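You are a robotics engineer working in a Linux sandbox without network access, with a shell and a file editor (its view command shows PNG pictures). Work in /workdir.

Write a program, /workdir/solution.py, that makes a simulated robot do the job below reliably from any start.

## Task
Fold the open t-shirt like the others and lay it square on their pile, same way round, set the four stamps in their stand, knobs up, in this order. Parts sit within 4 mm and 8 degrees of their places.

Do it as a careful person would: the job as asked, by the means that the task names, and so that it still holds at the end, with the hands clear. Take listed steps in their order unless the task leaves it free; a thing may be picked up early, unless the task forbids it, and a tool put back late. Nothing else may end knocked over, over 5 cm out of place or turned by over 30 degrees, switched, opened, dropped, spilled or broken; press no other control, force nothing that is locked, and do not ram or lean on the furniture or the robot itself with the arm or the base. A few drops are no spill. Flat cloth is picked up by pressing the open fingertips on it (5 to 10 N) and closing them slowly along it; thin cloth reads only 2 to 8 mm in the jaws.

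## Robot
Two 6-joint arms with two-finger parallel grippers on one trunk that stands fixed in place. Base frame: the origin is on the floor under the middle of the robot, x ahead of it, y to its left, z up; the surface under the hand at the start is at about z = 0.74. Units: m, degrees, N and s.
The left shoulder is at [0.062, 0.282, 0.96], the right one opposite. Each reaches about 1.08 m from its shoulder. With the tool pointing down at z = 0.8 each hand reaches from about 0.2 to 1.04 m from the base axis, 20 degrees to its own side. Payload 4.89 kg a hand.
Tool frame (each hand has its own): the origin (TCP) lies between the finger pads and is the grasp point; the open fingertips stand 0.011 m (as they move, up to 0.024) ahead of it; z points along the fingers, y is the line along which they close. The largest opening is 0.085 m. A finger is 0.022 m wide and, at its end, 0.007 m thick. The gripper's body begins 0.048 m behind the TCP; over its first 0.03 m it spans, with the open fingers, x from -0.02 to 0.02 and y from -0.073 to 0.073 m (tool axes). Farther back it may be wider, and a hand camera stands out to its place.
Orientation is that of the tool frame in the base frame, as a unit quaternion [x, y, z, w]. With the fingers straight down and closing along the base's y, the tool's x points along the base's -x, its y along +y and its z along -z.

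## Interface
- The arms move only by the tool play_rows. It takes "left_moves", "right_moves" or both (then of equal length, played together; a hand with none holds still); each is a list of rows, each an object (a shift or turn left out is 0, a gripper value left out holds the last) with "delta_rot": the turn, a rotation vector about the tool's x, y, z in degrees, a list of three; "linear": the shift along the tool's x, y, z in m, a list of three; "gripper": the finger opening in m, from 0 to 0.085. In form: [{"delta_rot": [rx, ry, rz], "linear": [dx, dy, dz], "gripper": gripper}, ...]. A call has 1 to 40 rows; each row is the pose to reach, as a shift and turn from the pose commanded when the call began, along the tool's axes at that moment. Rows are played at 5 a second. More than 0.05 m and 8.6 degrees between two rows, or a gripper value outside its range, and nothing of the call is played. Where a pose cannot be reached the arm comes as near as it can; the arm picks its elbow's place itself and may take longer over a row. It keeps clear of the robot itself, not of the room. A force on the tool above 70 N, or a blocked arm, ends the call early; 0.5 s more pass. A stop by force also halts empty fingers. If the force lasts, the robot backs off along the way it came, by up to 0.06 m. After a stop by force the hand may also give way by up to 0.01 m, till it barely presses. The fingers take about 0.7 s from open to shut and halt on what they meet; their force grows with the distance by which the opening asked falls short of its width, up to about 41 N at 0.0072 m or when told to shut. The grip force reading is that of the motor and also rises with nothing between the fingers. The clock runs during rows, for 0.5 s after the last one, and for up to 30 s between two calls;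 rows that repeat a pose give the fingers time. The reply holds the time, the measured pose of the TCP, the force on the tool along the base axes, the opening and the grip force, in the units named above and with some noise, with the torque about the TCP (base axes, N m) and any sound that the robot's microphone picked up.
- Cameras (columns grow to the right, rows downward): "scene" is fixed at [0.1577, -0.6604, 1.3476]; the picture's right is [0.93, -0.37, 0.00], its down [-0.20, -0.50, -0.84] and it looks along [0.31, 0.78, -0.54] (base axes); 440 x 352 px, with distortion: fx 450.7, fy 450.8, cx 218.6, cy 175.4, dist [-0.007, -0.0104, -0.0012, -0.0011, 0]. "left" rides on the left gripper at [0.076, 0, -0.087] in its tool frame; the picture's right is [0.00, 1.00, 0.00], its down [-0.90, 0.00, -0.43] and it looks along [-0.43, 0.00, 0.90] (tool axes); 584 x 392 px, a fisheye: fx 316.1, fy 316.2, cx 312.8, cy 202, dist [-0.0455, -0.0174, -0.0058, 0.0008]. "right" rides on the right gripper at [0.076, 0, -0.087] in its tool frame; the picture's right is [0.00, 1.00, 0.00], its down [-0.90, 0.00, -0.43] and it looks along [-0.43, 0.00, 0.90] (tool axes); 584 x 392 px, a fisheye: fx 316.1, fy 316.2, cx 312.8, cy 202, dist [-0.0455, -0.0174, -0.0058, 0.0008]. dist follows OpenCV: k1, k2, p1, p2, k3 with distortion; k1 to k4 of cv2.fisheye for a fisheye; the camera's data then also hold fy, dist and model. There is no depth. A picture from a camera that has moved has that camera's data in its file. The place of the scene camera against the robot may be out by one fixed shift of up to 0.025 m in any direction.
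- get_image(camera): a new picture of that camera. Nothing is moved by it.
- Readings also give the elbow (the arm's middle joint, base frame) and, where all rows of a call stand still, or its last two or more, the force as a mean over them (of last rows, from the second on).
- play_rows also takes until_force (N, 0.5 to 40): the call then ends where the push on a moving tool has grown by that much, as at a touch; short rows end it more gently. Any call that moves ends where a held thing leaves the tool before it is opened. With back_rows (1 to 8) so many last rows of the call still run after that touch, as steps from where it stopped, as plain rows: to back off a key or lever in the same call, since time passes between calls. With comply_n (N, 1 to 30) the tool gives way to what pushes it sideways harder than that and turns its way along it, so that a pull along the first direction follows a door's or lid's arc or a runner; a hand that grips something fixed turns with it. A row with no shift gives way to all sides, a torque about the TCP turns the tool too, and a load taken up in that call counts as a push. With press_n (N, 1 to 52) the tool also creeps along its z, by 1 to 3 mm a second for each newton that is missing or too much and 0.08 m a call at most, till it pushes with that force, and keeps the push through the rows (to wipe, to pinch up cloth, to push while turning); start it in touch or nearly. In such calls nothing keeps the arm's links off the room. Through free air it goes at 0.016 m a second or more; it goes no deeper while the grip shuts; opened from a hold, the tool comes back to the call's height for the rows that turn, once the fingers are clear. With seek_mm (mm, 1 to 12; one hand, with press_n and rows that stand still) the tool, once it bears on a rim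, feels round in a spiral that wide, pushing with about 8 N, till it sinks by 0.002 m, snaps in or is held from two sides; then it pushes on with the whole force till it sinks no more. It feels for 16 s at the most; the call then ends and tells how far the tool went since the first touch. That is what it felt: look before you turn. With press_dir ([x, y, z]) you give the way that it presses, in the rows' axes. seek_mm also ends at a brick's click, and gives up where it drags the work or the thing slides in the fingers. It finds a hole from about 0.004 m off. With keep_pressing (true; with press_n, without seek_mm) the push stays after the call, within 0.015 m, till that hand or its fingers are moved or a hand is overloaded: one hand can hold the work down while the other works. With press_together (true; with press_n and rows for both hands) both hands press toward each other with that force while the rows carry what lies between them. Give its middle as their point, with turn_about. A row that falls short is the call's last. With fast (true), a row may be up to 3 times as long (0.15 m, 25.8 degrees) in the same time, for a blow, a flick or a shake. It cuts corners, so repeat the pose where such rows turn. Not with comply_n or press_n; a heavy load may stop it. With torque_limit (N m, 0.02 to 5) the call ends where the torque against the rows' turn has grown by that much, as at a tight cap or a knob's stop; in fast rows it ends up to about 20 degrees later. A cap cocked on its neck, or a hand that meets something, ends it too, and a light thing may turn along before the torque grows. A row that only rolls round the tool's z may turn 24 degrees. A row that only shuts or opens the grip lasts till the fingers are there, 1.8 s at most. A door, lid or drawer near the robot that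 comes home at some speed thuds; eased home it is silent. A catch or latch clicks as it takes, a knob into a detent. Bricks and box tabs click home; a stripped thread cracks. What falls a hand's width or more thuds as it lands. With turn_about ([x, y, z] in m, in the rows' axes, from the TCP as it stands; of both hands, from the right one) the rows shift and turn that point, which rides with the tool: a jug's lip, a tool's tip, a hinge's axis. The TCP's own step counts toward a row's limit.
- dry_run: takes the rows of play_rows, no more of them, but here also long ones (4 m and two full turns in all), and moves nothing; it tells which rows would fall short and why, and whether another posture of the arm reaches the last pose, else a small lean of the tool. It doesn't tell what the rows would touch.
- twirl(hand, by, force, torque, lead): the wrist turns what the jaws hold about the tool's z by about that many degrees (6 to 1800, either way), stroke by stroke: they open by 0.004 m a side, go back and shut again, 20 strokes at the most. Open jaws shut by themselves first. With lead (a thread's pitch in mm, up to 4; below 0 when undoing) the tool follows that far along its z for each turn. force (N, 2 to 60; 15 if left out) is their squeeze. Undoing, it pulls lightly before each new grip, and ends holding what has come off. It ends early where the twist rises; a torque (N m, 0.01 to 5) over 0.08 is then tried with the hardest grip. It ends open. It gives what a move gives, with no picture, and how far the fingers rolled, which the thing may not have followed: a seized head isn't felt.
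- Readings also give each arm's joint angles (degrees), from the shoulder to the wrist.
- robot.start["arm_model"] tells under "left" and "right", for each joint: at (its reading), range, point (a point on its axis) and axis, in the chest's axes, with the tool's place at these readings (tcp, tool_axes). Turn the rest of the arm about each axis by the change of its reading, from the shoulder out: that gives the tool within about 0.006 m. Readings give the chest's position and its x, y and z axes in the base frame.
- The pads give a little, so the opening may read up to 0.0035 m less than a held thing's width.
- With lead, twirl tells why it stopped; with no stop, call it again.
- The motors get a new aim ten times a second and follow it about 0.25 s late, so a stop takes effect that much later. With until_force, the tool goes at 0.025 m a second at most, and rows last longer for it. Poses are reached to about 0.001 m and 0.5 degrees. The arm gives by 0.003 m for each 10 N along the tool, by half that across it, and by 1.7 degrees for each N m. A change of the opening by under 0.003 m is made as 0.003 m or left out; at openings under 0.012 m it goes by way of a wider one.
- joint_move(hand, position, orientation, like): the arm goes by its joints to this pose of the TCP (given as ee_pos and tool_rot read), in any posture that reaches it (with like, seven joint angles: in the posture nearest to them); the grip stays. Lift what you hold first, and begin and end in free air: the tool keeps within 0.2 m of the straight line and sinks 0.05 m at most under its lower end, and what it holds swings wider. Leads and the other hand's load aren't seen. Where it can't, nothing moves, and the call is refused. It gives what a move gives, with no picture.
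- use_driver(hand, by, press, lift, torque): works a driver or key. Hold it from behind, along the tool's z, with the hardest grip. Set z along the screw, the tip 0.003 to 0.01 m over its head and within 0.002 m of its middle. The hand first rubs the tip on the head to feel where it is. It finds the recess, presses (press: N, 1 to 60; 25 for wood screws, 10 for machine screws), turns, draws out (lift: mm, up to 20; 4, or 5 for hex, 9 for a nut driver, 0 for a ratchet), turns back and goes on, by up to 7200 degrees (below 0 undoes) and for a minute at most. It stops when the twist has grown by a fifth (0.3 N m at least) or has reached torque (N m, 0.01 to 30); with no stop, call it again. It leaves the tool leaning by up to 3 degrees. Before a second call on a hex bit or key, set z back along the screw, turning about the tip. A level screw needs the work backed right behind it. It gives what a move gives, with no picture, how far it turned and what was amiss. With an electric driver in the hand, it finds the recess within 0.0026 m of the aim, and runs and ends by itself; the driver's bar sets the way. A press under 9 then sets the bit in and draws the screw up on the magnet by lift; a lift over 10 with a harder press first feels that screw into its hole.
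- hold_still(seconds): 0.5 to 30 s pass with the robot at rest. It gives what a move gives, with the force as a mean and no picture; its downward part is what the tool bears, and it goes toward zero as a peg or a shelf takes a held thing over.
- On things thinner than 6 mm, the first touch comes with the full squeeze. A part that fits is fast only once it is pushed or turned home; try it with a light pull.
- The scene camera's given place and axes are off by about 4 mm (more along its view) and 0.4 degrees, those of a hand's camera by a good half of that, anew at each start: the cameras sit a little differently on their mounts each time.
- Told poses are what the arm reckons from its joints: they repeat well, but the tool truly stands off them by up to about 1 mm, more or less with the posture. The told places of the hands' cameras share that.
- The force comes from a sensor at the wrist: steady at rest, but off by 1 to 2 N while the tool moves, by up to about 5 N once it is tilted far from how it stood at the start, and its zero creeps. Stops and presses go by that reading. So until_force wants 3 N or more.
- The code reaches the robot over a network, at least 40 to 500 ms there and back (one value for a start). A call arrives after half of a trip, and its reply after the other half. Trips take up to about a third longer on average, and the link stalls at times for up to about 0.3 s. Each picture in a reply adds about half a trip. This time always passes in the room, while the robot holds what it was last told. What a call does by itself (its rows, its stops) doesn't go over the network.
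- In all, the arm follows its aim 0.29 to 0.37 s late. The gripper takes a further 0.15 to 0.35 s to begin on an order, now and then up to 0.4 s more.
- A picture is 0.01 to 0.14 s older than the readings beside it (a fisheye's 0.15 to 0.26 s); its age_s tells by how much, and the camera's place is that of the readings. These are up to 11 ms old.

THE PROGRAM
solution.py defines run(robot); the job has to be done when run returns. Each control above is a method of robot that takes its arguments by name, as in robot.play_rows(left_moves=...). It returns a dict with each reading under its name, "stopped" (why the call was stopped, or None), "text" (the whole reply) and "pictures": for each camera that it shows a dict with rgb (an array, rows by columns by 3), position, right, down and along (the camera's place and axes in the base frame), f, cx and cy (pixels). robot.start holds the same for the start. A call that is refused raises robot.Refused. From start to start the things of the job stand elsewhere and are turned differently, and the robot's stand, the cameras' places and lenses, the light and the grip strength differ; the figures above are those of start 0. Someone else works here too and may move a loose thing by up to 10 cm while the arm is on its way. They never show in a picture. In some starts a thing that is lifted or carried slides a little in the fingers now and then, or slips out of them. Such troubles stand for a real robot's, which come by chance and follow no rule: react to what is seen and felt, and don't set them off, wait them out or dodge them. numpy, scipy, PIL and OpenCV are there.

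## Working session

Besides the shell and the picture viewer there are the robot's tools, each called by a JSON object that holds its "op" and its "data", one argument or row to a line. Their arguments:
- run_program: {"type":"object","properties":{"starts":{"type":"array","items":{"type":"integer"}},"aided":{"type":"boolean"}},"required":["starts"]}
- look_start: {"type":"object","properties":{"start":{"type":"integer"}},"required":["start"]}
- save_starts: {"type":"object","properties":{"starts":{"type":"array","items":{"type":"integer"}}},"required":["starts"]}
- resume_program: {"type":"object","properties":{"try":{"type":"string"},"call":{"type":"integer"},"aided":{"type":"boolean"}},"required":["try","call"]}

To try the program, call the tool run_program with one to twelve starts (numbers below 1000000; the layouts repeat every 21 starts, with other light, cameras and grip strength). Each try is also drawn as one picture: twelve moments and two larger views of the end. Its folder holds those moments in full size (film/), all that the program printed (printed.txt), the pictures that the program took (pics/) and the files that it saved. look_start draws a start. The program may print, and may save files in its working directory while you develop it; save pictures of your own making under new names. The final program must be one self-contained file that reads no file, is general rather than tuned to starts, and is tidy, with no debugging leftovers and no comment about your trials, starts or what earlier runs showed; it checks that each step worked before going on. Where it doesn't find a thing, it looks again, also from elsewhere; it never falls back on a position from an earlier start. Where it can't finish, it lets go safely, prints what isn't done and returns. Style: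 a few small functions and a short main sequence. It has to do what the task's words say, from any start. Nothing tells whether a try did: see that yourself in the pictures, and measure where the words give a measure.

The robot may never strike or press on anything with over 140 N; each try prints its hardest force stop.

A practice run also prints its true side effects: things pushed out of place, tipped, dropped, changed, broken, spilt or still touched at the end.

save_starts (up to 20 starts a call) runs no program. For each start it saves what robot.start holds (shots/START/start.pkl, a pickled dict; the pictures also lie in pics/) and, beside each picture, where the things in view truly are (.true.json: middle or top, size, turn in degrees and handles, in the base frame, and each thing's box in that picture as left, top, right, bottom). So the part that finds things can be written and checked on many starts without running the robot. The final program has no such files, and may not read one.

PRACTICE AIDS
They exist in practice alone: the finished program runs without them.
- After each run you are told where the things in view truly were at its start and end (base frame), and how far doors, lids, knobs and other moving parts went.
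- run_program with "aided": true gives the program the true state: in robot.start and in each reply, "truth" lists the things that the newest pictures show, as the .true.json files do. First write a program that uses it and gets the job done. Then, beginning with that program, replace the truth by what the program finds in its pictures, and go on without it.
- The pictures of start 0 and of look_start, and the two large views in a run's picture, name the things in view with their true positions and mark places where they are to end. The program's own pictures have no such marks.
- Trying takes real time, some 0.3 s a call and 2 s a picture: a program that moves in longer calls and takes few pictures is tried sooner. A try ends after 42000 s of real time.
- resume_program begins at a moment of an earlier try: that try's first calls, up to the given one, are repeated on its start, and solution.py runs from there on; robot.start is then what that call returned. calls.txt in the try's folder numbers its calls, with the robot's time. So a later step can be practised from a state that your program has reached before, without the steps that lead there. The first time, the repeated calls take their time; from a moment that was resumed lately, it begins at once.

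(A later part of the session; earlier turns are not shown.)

View /workdir/out/m1.png

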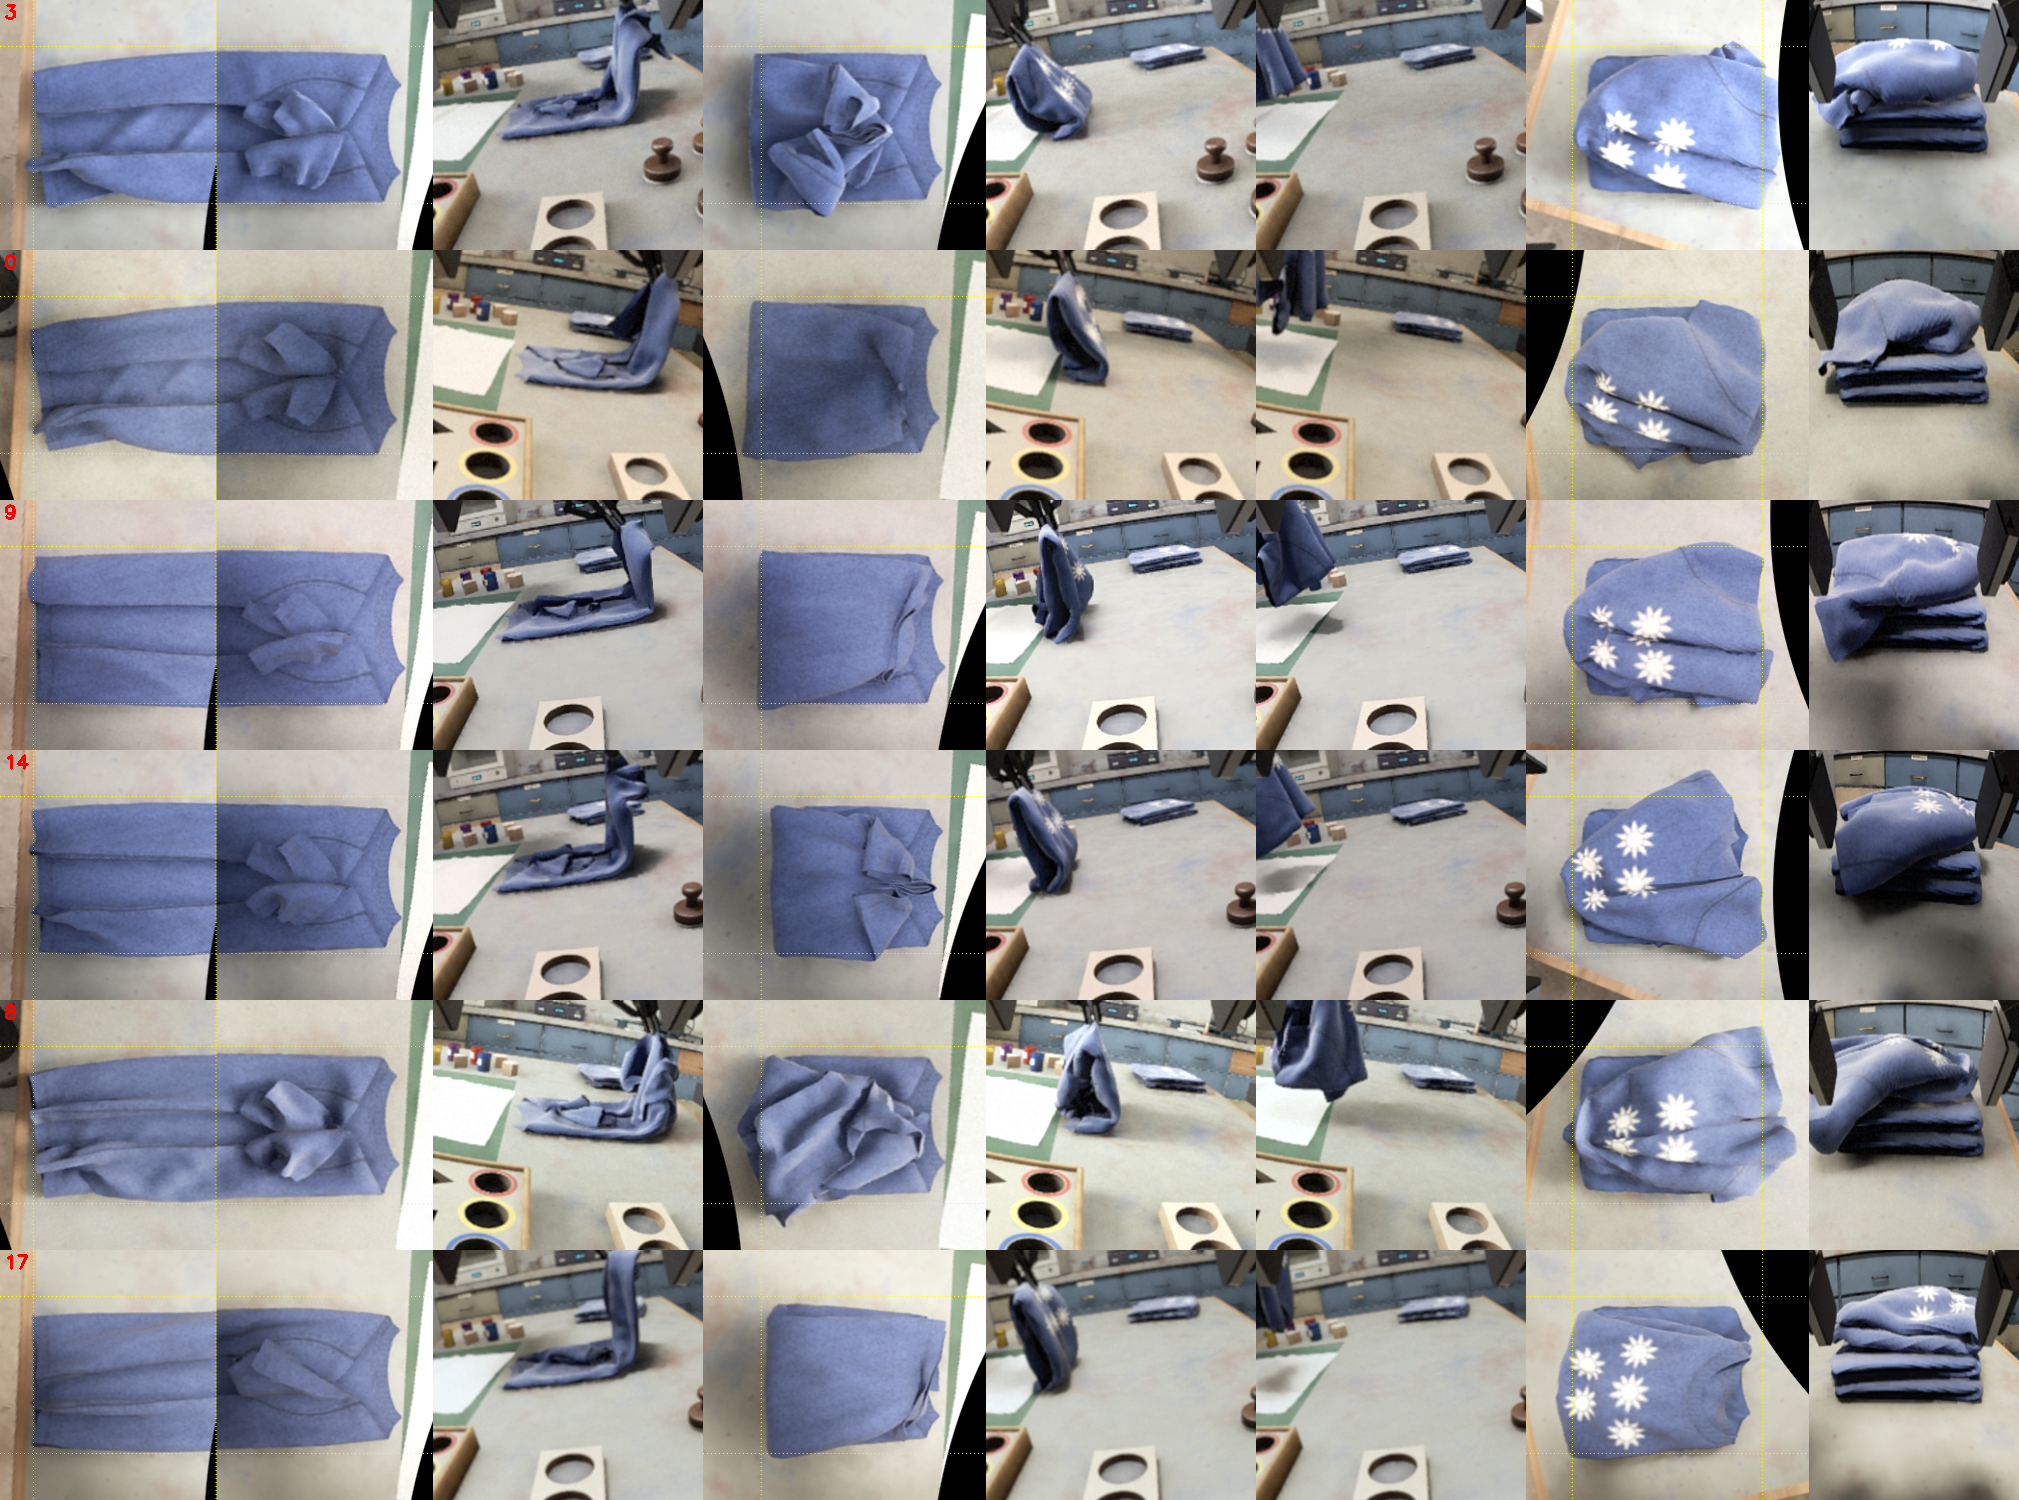

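View /workdir/out/m.png

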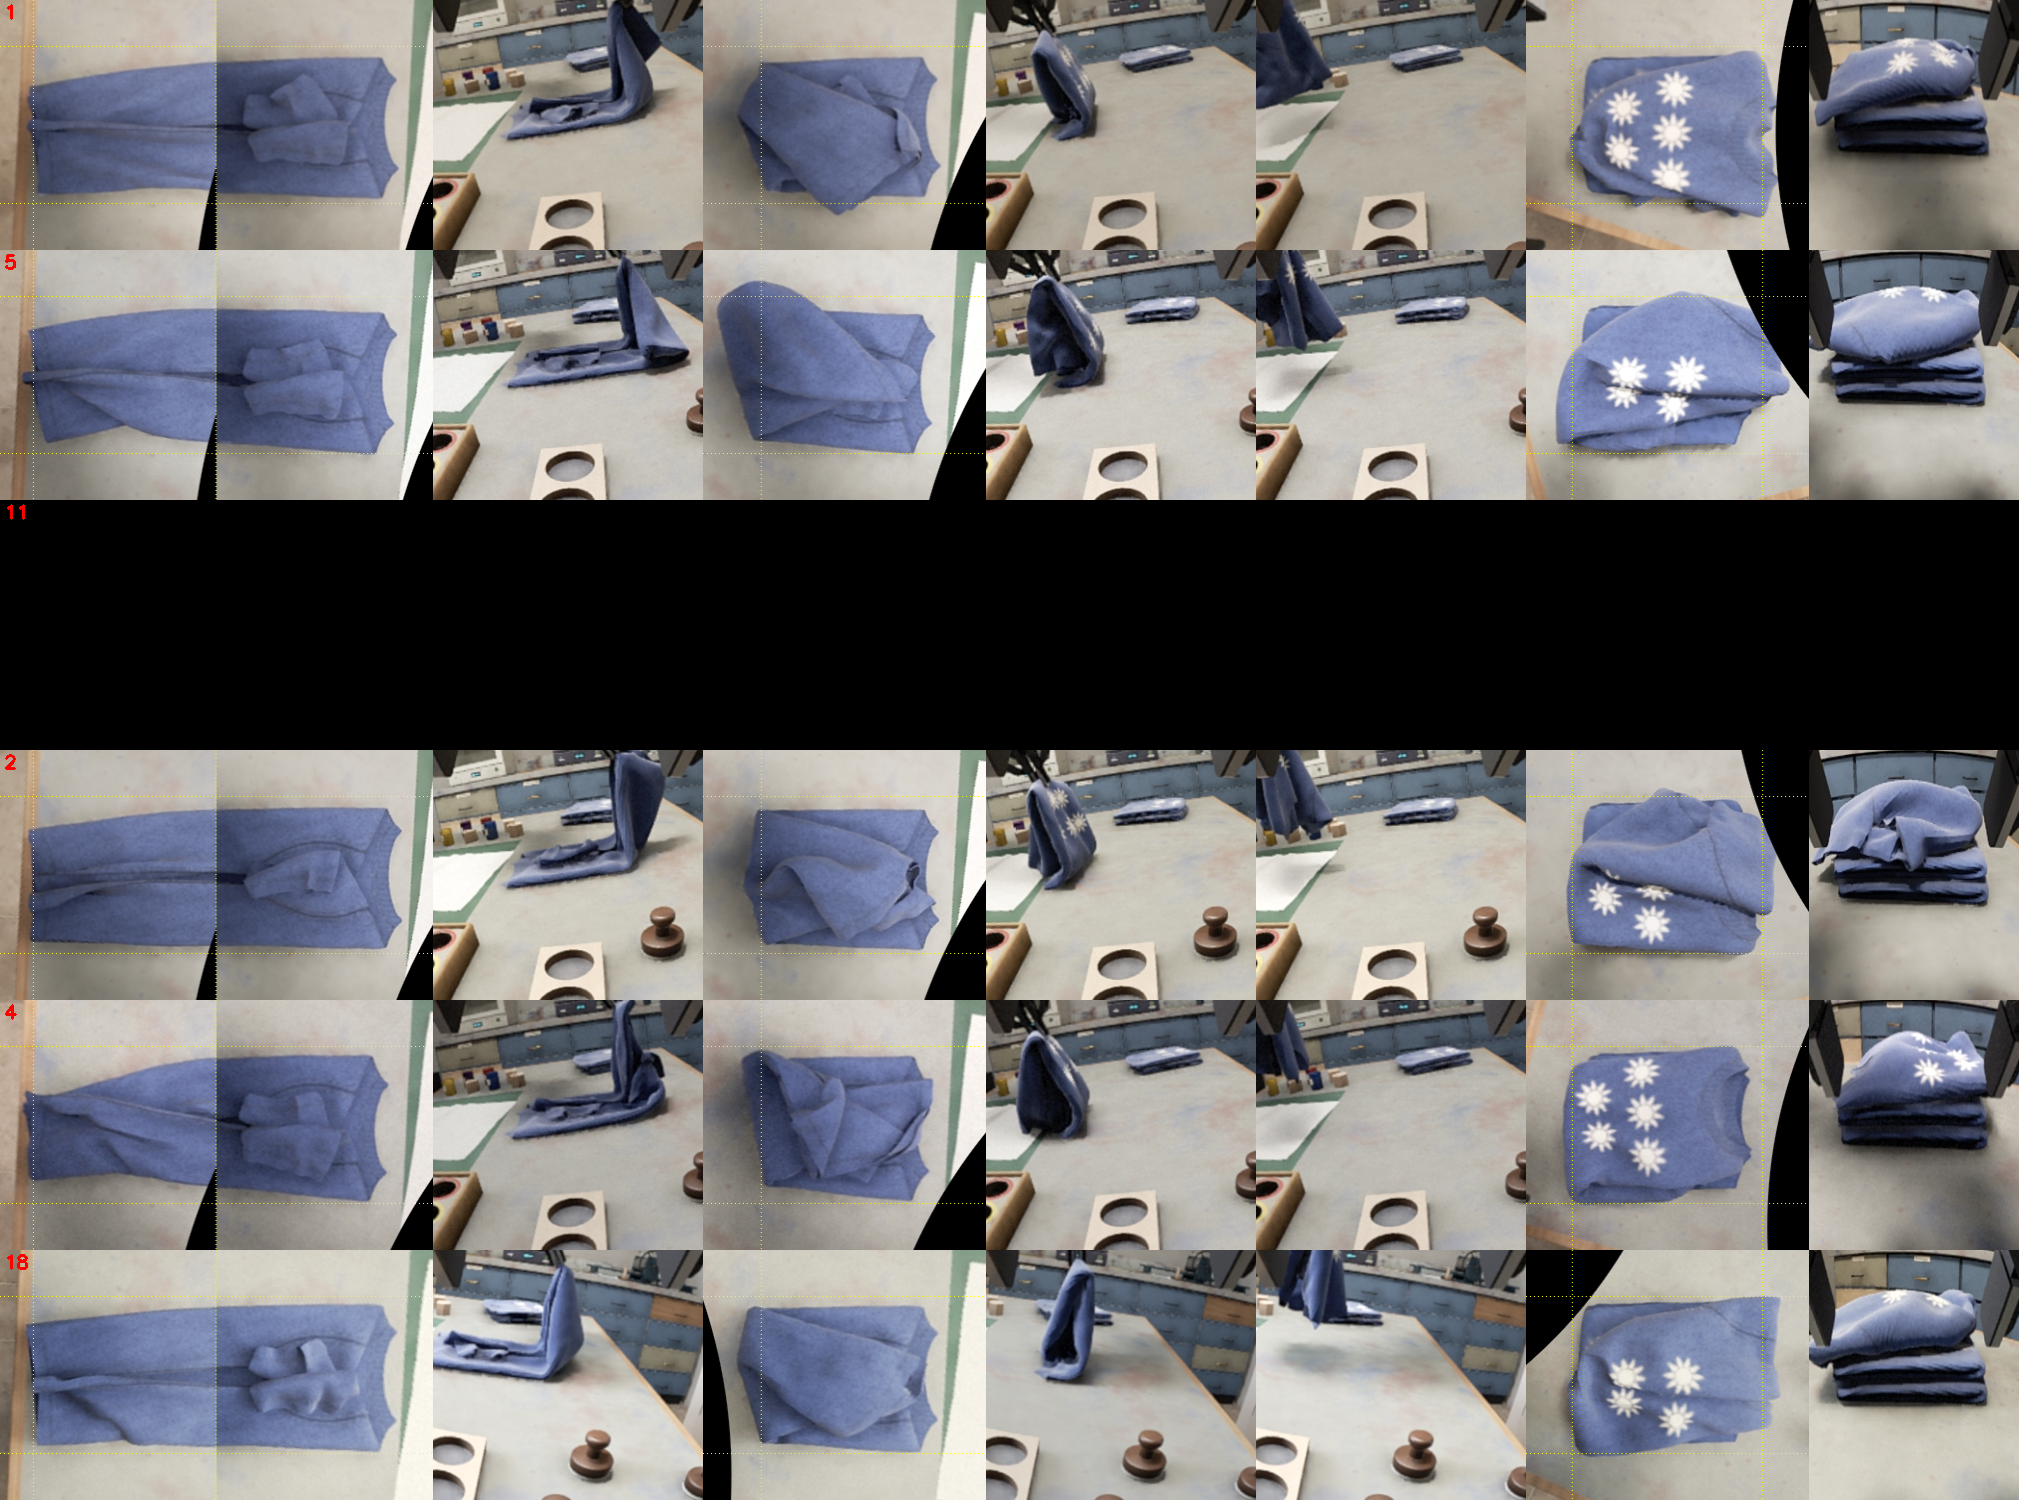

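```bash
cd /workdir; ls; ls dev; wc -l dev/*.py
```

```text
dev
out
pics
runs
shots
solution.py
start0
cam.py
core.py
dbg.py
e1.py
e2.py
e3.py
e4.py
g1.py
k1.py
kin.py
lib.py
mk.sh
mont.py
o1.py
o2.py
s1.py
see.py
sheet.py
sheet2.py
shirt.py
snaps.py
stages.py
stamps.py
t1.py
t2.py
t3.py
t4.py
t5.py
t6.py
t7.py
tail.py
v1.py
v2.py
   19 dev/cam.py
  200 dev/core.py
   24 dev/dbg.py
   22 dev/e1.py
   38 dev/e2.py
   29 dev/e3.py
   72 dev/e4.py
   13 dev/g1.py
   11 dev/k1.py
   30 dev/kin.py
   99 dev/lib.py
    8 dev/mont.py
   13 dev/o1.py
   15 dev/o2.py
   32 dev/s1.py
  175 dev/see.py
   19 dev/sheet.py
   11 dev/sheet2.py
  190 dev/shirt.py
   16 dev/snaps.py
   48 dev/stages.py
  121 dev/stamps.py
   14 dev/t1.py
   16 dev/t2.py
   16 dev/t3.py
   17 dev/t4.py
   11 dev/t5.py
   19 dev/t6.py
   12 dev/t7.py
    7 dev/tail.py
    5 dev/v1.py
   14 dev/v2.py
 1336 total
```

```bash
cd /workdir; cat dev/core.py; cat dev/shirt.py
```

```text
"""Folds a t-shirt on to its pile, then sets four stamps in their stand."""
from collections import namedtuple

import cv2
import numpy as np
from scipy.ndimage import binary_fill_holes, gaussian_filter1d
from scipy.optimize import least_squares
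from scipy.spatial.transform import Rotation, Slerp

TABLE = 0.74
OPEN = 0.085
EASY_REACH = 0.55
UP = np.array([0.0, 0.0, 1.0])
CAMERA = np.array([0.076, 0, -0.087])
SEARCH_SPOTS = [np.array([x, y]) for x in (0.45, 0.75) for y in (-0.6, -0.2, 0.2, 0.6)]

# The outline of half a t-shirt: along it from the hem to the neck, and out from its middle line.
HALF_SHIRT = np.array([(-0.22, 0), (-0.22, 0.166), (0.04, 0.169), (0.025, 0.206), (0.117, 0.259),
                       (0.186, 0.142), (0.228, 0.056), (0.215, 0.001)])
STAMP_RADIUS = 0.0233
KNOB_TOP = TABLE + 0.046
STAND_TOP = TABLE + 0.018
HOLE_FLOOR = TABLE + 0.006
PITCH = 0.056
HOLES = np.array([(PITCH * (i - 1.5), 0) for i in range(4)])

Pose = namedtuple('Pose', 'pos rot grip', defaults=[None])
Thing = namedtuple('Thing', 'name shape radius turn look z score')


class Trouble(Exception):
    """A step cannot be finished."""


# ---------------------------------------------------------------- geometry

def unit(degrees):
    return np.array([np.cos(np.radians(degrees)), np.sin(np.radians(degrees))])


def azimuth(vector):
    return np.degrees(np.arctan2(vector[1], vector[0]))


def wrap(degrees):
    return (degrees + 180) % 360 - 180


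def spin(degrees):
    return Rotation.from_euler('z', degrees, degrees=True)


def orient(yaw, lean=(0, 0)):
    """Fingers down, turned by yaw, their tips swung by the level vector lean (degrees)."""
    swing = Rotation.from_rotvec([lean[1], -lean[0], 0], degrees=True)
    return swing * Rotation.from_euler('yz', [180, yaw], degrees=True)


def yaw_of(pose):
    x, y, _, _ = pose.rot.as_quat()
    return wrap(2 * azimuth([y, -x]))


def tips_at(xy, height, rot, grip=None):
    """The pose that has the lowest edge of the nearly shut fingertips this high over the table."""
    x, y, z = rot.as_matrix().T
    edge = 0.011 * abs(x[2]) + 0.008 * abs(y[2])
    return Pose(np.r_[xy, TABLE + height + edge] - 0.023 * z, rot, grip)


def apart(a, b):
    return np.linalg.norm(a.pos - b.pos), np.degrees((a.rot.inv() * b.rot).magnitude())


def between(a, b, share):
    return Pose(a.pos + (b.pos - a.pos) * share, Slerp([0, 1], Rotation.concatenate([a.rot, b.rot]))(share), b.grip)


def shifted(pose, shift, grip=None):
    return Pose(pose.pos + shift, pose.rot, pose.grip if grip is None else grip)


class Frame:
    """Level axes on the table: u along the heading, v to its left."""

    def __init__(self, origin, heading):
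        self.origin, self.heading = np.asarray(origin, float), heading
        self.axes = np.array([unit(heading), unit(heading + 90)])

    def at(self, uv):
        return self.origin + np.asarray(uv) @ self.axes

    def local(self, xy):
        return (np.asarray(xy) - self.origin) @ self.axes.T


# ---------------------------------------------------------------- moving

class Hand:
    """One arm, moved through poses given in the base frame."""

    def __init__(self, robot, side):
        self.robot, self.side = robot, side
        self.base = np.array(robot.start['arm_model'][side]['point'][0][:2])
        self.read(robot.start)
        self.aim = self.pose

    def read(self, reply):
        self.reply = reply
        self.pose = Pose(np.array(reply[self.side + '_ee_pos']), Rotation.from_quat(reply[self.side + '_tool_rot']))
        self.gap = reply[self.side + '_finger_gap']

    def rows(self, poses):
        back, turn, rows = self.aim.rot.inv(), np.zeros(3), []
        for pose in poses:
            direct = (back * pose.rot).as_rotvec(degrees=True)
            long_way = direct * (1 - 360 / (np.linalg.norm(direct) + 1e-9))
            turn = min(direct, long_way, key=lambda vector: np.linalg.norm(vector - turn))
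            rows.append({'linear': back.apply(pose.pos - self.aim.pos).tolist(), 'delta_rot': turn.tolist(),
                         **({} if pose.grip is None else {'gripper': float(pose.grip)})})
        return {self.side + '_moves': rows}

    def move(self, ways, step=0.045, **options):
        """Passes through the poses; tells whether the call ran to its end."""
        poses = []
        for a, b in zip([self.aim] + ways, ways):
            distance, turn = apart(a, b)
            count = int(max(distance / step, turn / 8.4)) + 1
            poses += [between(a, b, (i + 1) / count) for i in range(count)]
        for first in range(0, len(poses), 40):
            part = poses[first:first + 40]
            self.read(self.robot.play_rows(**self.rows(part), **options))
            miss, twist = apart(self.pose, part[-1])
            short = self.reply['stopped'] or miss > 0.008 or twist > 4
            self.aim = self.pose if short or 'press_n' in options else Pose(*part[-1][:2])
            if short:
                log('SHORT', round(miss, 4), round(twist, 1), part[-1].pos, ' '.join(l for l in self.reply['text'].split('\n') if not l.startswith(('left_', 'right_', 'chest', 'truth')))[:400])
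                return False
        return True

    def go(self, ways, **options):
        if not self.move(ways, **options):
            raise Trouble(f"the {self.side} hand did not get through: {self.reply['stopped']}")

    def eased(self, pose, by):
        """The pose, moved toward where the arm reaches with ease (away from there, if by is below 0)."""
        out = pose.pos[:2] - self.base
        excess = np.linalg.norm(out) - EASY_REACH
        return shifted(pose, np.r_[-unit(azimuth(out)) * np.sign(excess) * min(by, abs(excess)), 0])

    def route(self, pose, clear=0.1):
        """A way to the pose from above, turning so that the wrist stays off its stop."""
        rises = [max(0, TABLE + clear - p.pos[2]) for p in (self.aim, pose)]
        start, end = (self.eased(shifted(p, rise * UP), rise / 4) for p, rise in zip((self.aim, pose), rises))
        ahead = azimuth((start.pos + end.pos)[:2] / 2 - self.base)
        turn = wrap(yaw_of(end) - ahead) - wrap(yaw_of(start) - ahead)
        middle = between(start._replace(rot=spin(turn / 2) * start.rot), end._replace(rot=spin(-turn / 2) * end.rot), 0.5)
        distance, twist = apart(start, end)
        return [start._replace(grip=None), self.eased(middle, min(0.1, distance / 4 + twist / 1500)), end, pose]

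    def reaches(self, pose, spare=0.012):
        """Whether the arm gets to the pose with a little to spare."""
        return 'short' not in self.robot.dry_run(**self.rows(self.route(pose) + [self.eased(pose, -spare)]))['text']

    def travel(self, pose, clear=0.1):
        self.go(self.route(pose, clear))

    def park(self):
        pose = Pose(np.r_[self.base * (1, 1.3) + (0.38, 0), TABLE + 0.3], orient(0))
        if apart(self.aim, pose)[0] > 0.02:
            self.travel(pose)

    def settle(self):
        """Lets the arm come to rest; later moves are reckoned from where it then stands."""
        self.move([self.aim])
        self.aim = self.pose

    def picture(self):
        self.settle()
        return balanced(snap(self, TAG[0]))


def take(hands, xy):
    """The hand that stands nearer to the place; the other one makes room."""
    nearest, *others = sorted(hands, key=lambda hand: np.linalg.norm(hand.base - xy))
    for other in others:
        other.park()
    return nearest


def in_reach(hand, xy, height, yaw, lean, axis=None, spare=0.012):
    """Fingertips at xy, leaning no more than is needed beyond lean (along axis alone, if given) to get there."""
    out = unit(azimuth(xy - hand.base)) * np.sign(np.linalg.norm(xy - hand.base) - EASY_REACH)
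    swing = out if axis is None else axis * np.sign(axis @ out)
    for extra in range(0, 70, 5):
        pose = tips_at(xy, height, orient(yaw, lean + extra * swing))
        if np.linalg.norm(lean + extra * swing) < 62 and hand.reaches(pose, spare):
            if extra: log('  reach', xy, round(yaw), lean, extra)
            return pose
    raise Trouble(f'{xy.round(2)} is out of reach')


# ---------------------------------------------------------------- the t-shirt

def pinch(hand, xy, facing, lean, opening, along=False):
    """Presses the open fingertips, swung by lean toward facing, on the cloth and shuts them across that way."""
    camera_on_top = abs(wrap(facing + 180 - azimuth(xy - hand.base))) < 135
    yaw = facing + 180 * camera_on_top
    if along:
        yaw = min((facing + 90, facing - 90), key=lambda y: abs(wrap(y - azimuth(xy - hand.base))))
    pose = in_reach(hand, xy, 0.005, yaw, lean * unit(facing), unit(facing), 0.004 if along else 0.012)._replace(grip=opening)
    hand.travel(shifted(pose, 0.02 * UP))
    hand.go([pose])
    creep = pose.rot.apply([0, 0.003, 0])
    if along:
        creep = np.r_[-0.003 * unit(facing), 0]
    shutting = [shifted(pose, creep * share, opening * (1 - share)) for share in np.arange(1, 6) / 5]
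    hand.move([pose] * 4 + shutting + shutting[-1:] * 3, press_n=7, press_dir=pose.rot.inv().apply(-UP).tolist())
    say(hand, 'pinch')
    return hand.gap > 0.001


def release(hand, opening=0.04):
    hand.move([shifted(hand.aim, 0.001 * i * UP, opening) for i in (1, 2, 3)])


def turn_over(hand, xy, lean, rise, height):
    """Carries the pinched cloth in an arch to xy, the fingertips trailing, and lets go."""
    start = hand.aim
    end = in_reach(hand, xy, height, yaw_of(start), lean)
    shares = np.linspace(0, 1, 13)[1:]
    eased = 0.35 * (1 - np.cos(np.pi * shares)) + 0.3 * shares
    hand.move([shifted(between(start, end, e), rise * np.sin(np.pi * s) * UP) for s, e in zip(shares, eased)])
    say(hand, 'over')
    release(hand)


def fold_sleeve(hand, shirt, side):
    points, _ = outline(hand, shirt, (0.09, 0.12 * side))
    upper = points[points[:, 0] > 0]
    cuff = upper[(upper[:, 1] * side).argmax()]
    log('cuff', cuff)
    if cuff[1] * side < 0.13:
        return True
    if pinch(hand, shirt.at(cuff + (-0.019, -0.026 * side)), shirt.heading - 60 * side, 25, 0.03):
        turn_over(hand, shirt.at((0.098 + V['du'], (-0.038 + V['back']) * side)),
                  50 * unit(shirt.heading + 90 * side), V['H'], 0.05)


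def fold_hem_corner(hand, shirt, side):
    points, depth = outline(hand, shirt, (-0.15, 0))
    hem = points[:, 0] < -0.1
    log('hem out', (points[hem, 1] * side).max())
    if (points[hem, 1] * side).max() < 0.115:
        return True
    inner = points[hem & (depth > V['cd'])]
    corner = inner[(inner @ (-0.8, side)).argmax()]
    log('corner', corner)
    facing = shirt.heading - V['cf'] * side
    if pinch(hand, shirt.at(corner), facing, V['cl'], 0.026):
        turn_over(hand, shirt.at((V['cu'] - 0.22, V['cv'] * side)), 45 * unit(shirt.heading + 90 * side), V['cH'], 0.03)


def extent(points):
    """Where the cloth begins and ends along its frame, and its middle across it."""
    middle = np.mean(np.percentile(points[:, 1], [3, 97]))
    begin, end = points[abs(points[:, 1] - middle) < 0.02, 0].min(), points[:, 0].max()
    u, v = points.T
    log('extent', begin.round(3), end.round(3), middle.round(3), [(round(float(x), 2), float(v[abs(u - x) < .003].min().round(3)), float(v[abs(u - x) < .003].max().round(3))) for x in np.linspace(begin + .025, end - .04, 5)], things(H[0], 'blue t-shirt'))
    return begin, end, middle


def fold_in_half(hand, shirt):
    TAG[0] = 'strip'
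    points, _ = outline(hand, shirt, (0.12, 0), (-0.14, 0))
    hem, neck, middle = extent(points)
    if neck - hem < 0.3:
        return True
    back = shirt.heading + 180
    across = np.mean(np.percentile(points[points[:, 0] < hem + 0.04, 1], [3, 97]))
    if pinch(hand, shirt.at((hem + V['hin'], across)), back, V['hl'], V['hop'], V['along']):
        start, end, yaw = np.array([hem + V['hin'], across]), np.array([neck - V['short'], middle]), yaw_of(hand.aim)
        arch = [(0.06, 0.2, 10), (0.22, 0.58, 20), (0.45, 1, 30), (0.7, 0.85, 40), (0.9, 0.5, 50)]
        ways = [in_reach(hand, shirt.at(start + (end - start) * share), V['hH'] * up, yaw, lean * unit(back)) for share, up, lean in arch]
        ways.append(in_reach(hand, shirt.at(end), V['hz'], yaw, V['hl1'] * unit(back)))
        if hand.move(ways[:3], step=0.03):
            watch('apex')
            hand.move(ways[3:], step=0.03)
        say(hand, 'over')
        release(hand)


def survey_pile(hands, shirt):
    """The pile's frame, heading from its collar to its fold, and the height of its top, found by touch."""
    def beside_shirt(places):
        return np.linalg.norm(places - shirt.origin, axis=-1) > 0.3

    pile = locate(hands, PILE, shirt.at([(0, -0.4), (0, 0.4)]), beside_shirt)
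    hand = take(hands, pile.origin)
    picture = look(hand, pile.origin)
    over = in_reach(hand, pile.origin, 0.12, azimuth(pile.origin - hand.base), np.zeros(2))._replace(grip=0)
    hand.travel(over)
    hand.settle()
    hand.move([shifted(over, -0.115 * UP)], until_force=3)
    say(hand, 'touch')
    top = hand.pose.pos[2] - 0.023
    _, pile = find(picture, PILE._replace(z=top - 0.007), pile.origin, 0.02)
    field = grid(0.14, 0.002)
    logs = colours(picture, pile.at(field), top)
    printed_end = field[(cloth(*logs) > 0.5) & (blue_dye(*logs) < 0)][:, 0].mean()
    log('pile', pile.origin, pile.heading, printed_end, top, things(hand, 'folded blue t-shirt'))
    return Frame(pile.origin, pile.heading + 180 * (printed_end < 0)), top


def grip_fold(hand, edge, heading, yaw):
    """Slips one finger under the fold's edge while the other comes down on it."""
    inward = unit(heading)
    rot = in_reach(hand, edge, 0, yaw, V['tilt'] * inward, inward).rot
    _, y, z = rot.as_matrix().T
    y = y * np.sign(y[:2] @ inward)

    def outer_tip_at(xy, opening):
        reach = np.sqrt(0.057 ** 2 - (opening / 2 - 0.007) ** 2) - 0.033
        return Pose(np.r_[xy, TABLE + 0.001 + 0.007 * abs(y[2])] - reach * z + opening / 2 * y, rot, opening)

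    start = outer_tip_at(edge - 0.003 * inward, V['gop'])
    hand.travel(shifted(start, 0.03 * UP))
    hand.go([shifted(start, 0.01 * UP), start])
    shutting = [outer_tip_at(edge + (V['adv'] * share - 0.003) * inward, V['gop'] * (1 - share)) for share in np.arange(1, 11) / 10]
    hand.move(shutting + shutting[-1:] * 2)
    say(hand, 'fold grip')
    return hand.gap > 0.002


def lay_on_pile(hand, shirt, pile, top):
    """Lifts the packet by its fold, turns it about and draws it out on the pile, front up."""
    TAG[0] = 'packet'
    fold, neck, middle = extent(outline(hand, shirt, (0.1, 0), z=TABLE + 0.015)[0])
    length, edge = 0.222, shirt.at((fold, middle))
    yaw = min((shirt.heading + 90, shirt.heading - 90), key=lambda y: abs(wrap(y - azimuth(edge - hand.base))))
    if not grip_fold(hand, edge, shirt.heading, yaw):
        return False
    inward, hanging = unit(shirt.heading), top - TABLE + length + 0.05
    over = np.radians(V['al'])
    back = next(b for b in np.arange(0, 0.3, 0.02) if np.linalg.norm(edge + (length * (1 + np.sin(over)) - b) * inward - hand.base) < 0.86)
    ways = [shifted(hand.aim, np.r_[-back * inward, 0.01])]
    for s in length * np.array([0.25, 0.5, 0.75, 1]):
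        ways.append(in_reach(hand, edge + (s * (1 + np.sin(over)) - back) * inward, 0.01 + s * np.cos(over), yaw, -V['al'] * min(1, s / 0.12) * inward))
    ways.append(in_reach(hand, edge + (length * (1 + np.sin(over)) - back) * inward, hanging, yaw, np.zeros(2)))
    hand.move(ways[:4], step=0.025)
    watch('roll')
    hand.move(ways[4:], step=0.025)
    watch('up')
    say(hand, 'up')
    yaw += pile.heading - shirt.heading
    hand.travel(in_reach(hand, pile.at((V['u0'], 0)), hanging, yaw, np.zeros(2)))
    say(hand, 'hang'); snap(hand, 'hang')
    end = V['end']
    draw = [(V['u0'], length - 0.005), (V['u0'] + 0.055, length - 0.03), (V['u0'] + 0.135, 0.125), (0.06, 0.065), (end + V['ret'], 0.028), (end, V['ez'])]
    hand.move([in_reach(hand, pile.at((u, 0)), top - TABLE + up, yaw, np.zeros(2)) for u, up in draw], step=0.025)
    say(hand, 'laid')
    release(hand, 0.05)
    hand.move([shifted(hand.aim, np.r_[0.01 * unit(pile.heading), 0.05])])
    return True


def until_done(step, *arguments, tries=3):
    for _ in range(tries):
        if step(*arguments):
            return
    log('NOT DONE', step.__name__)


def fold_shirt(hands):
    shirt = locate(hands, SHIRT, [glimpse(hands[0].robot, SHIRT)])
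    log('SHIRT', shirt.origin, shirt.heading)
    pile, top = survey_pile(hands, shirt)
    hand = take(hands, pile.origin); H[:] = [hand]
    for step, side in V['order']:
        step = {'s': fold_sleeve, 'h': fold_hem_corner}[step]
        until_done(step, hand, shirt, side)
    place_watcher(hands, hand, shirt)
    until_done(fold_in_half, hand, shirt)
    until_done(lay_on_pile, hand, shirt, pile, top)
    TAG[0] = 'end'
    look(hand, pile.origin); log('END', things(hand, 'blue t-shirt'), things(hand, 'folded blue t-shirt'))
    side = np.sign(pile.local(shirt.origin)[1]) * unit(pile.heading + 90)
    pose = Pose(np.r_[pile.origin + .22 * side, .86], orient(azimuth(side) + 180, -35 * side), OPEN)
    if hand.reaches(pose):
        hand.travel(pose); snap(hand, 'side')
```

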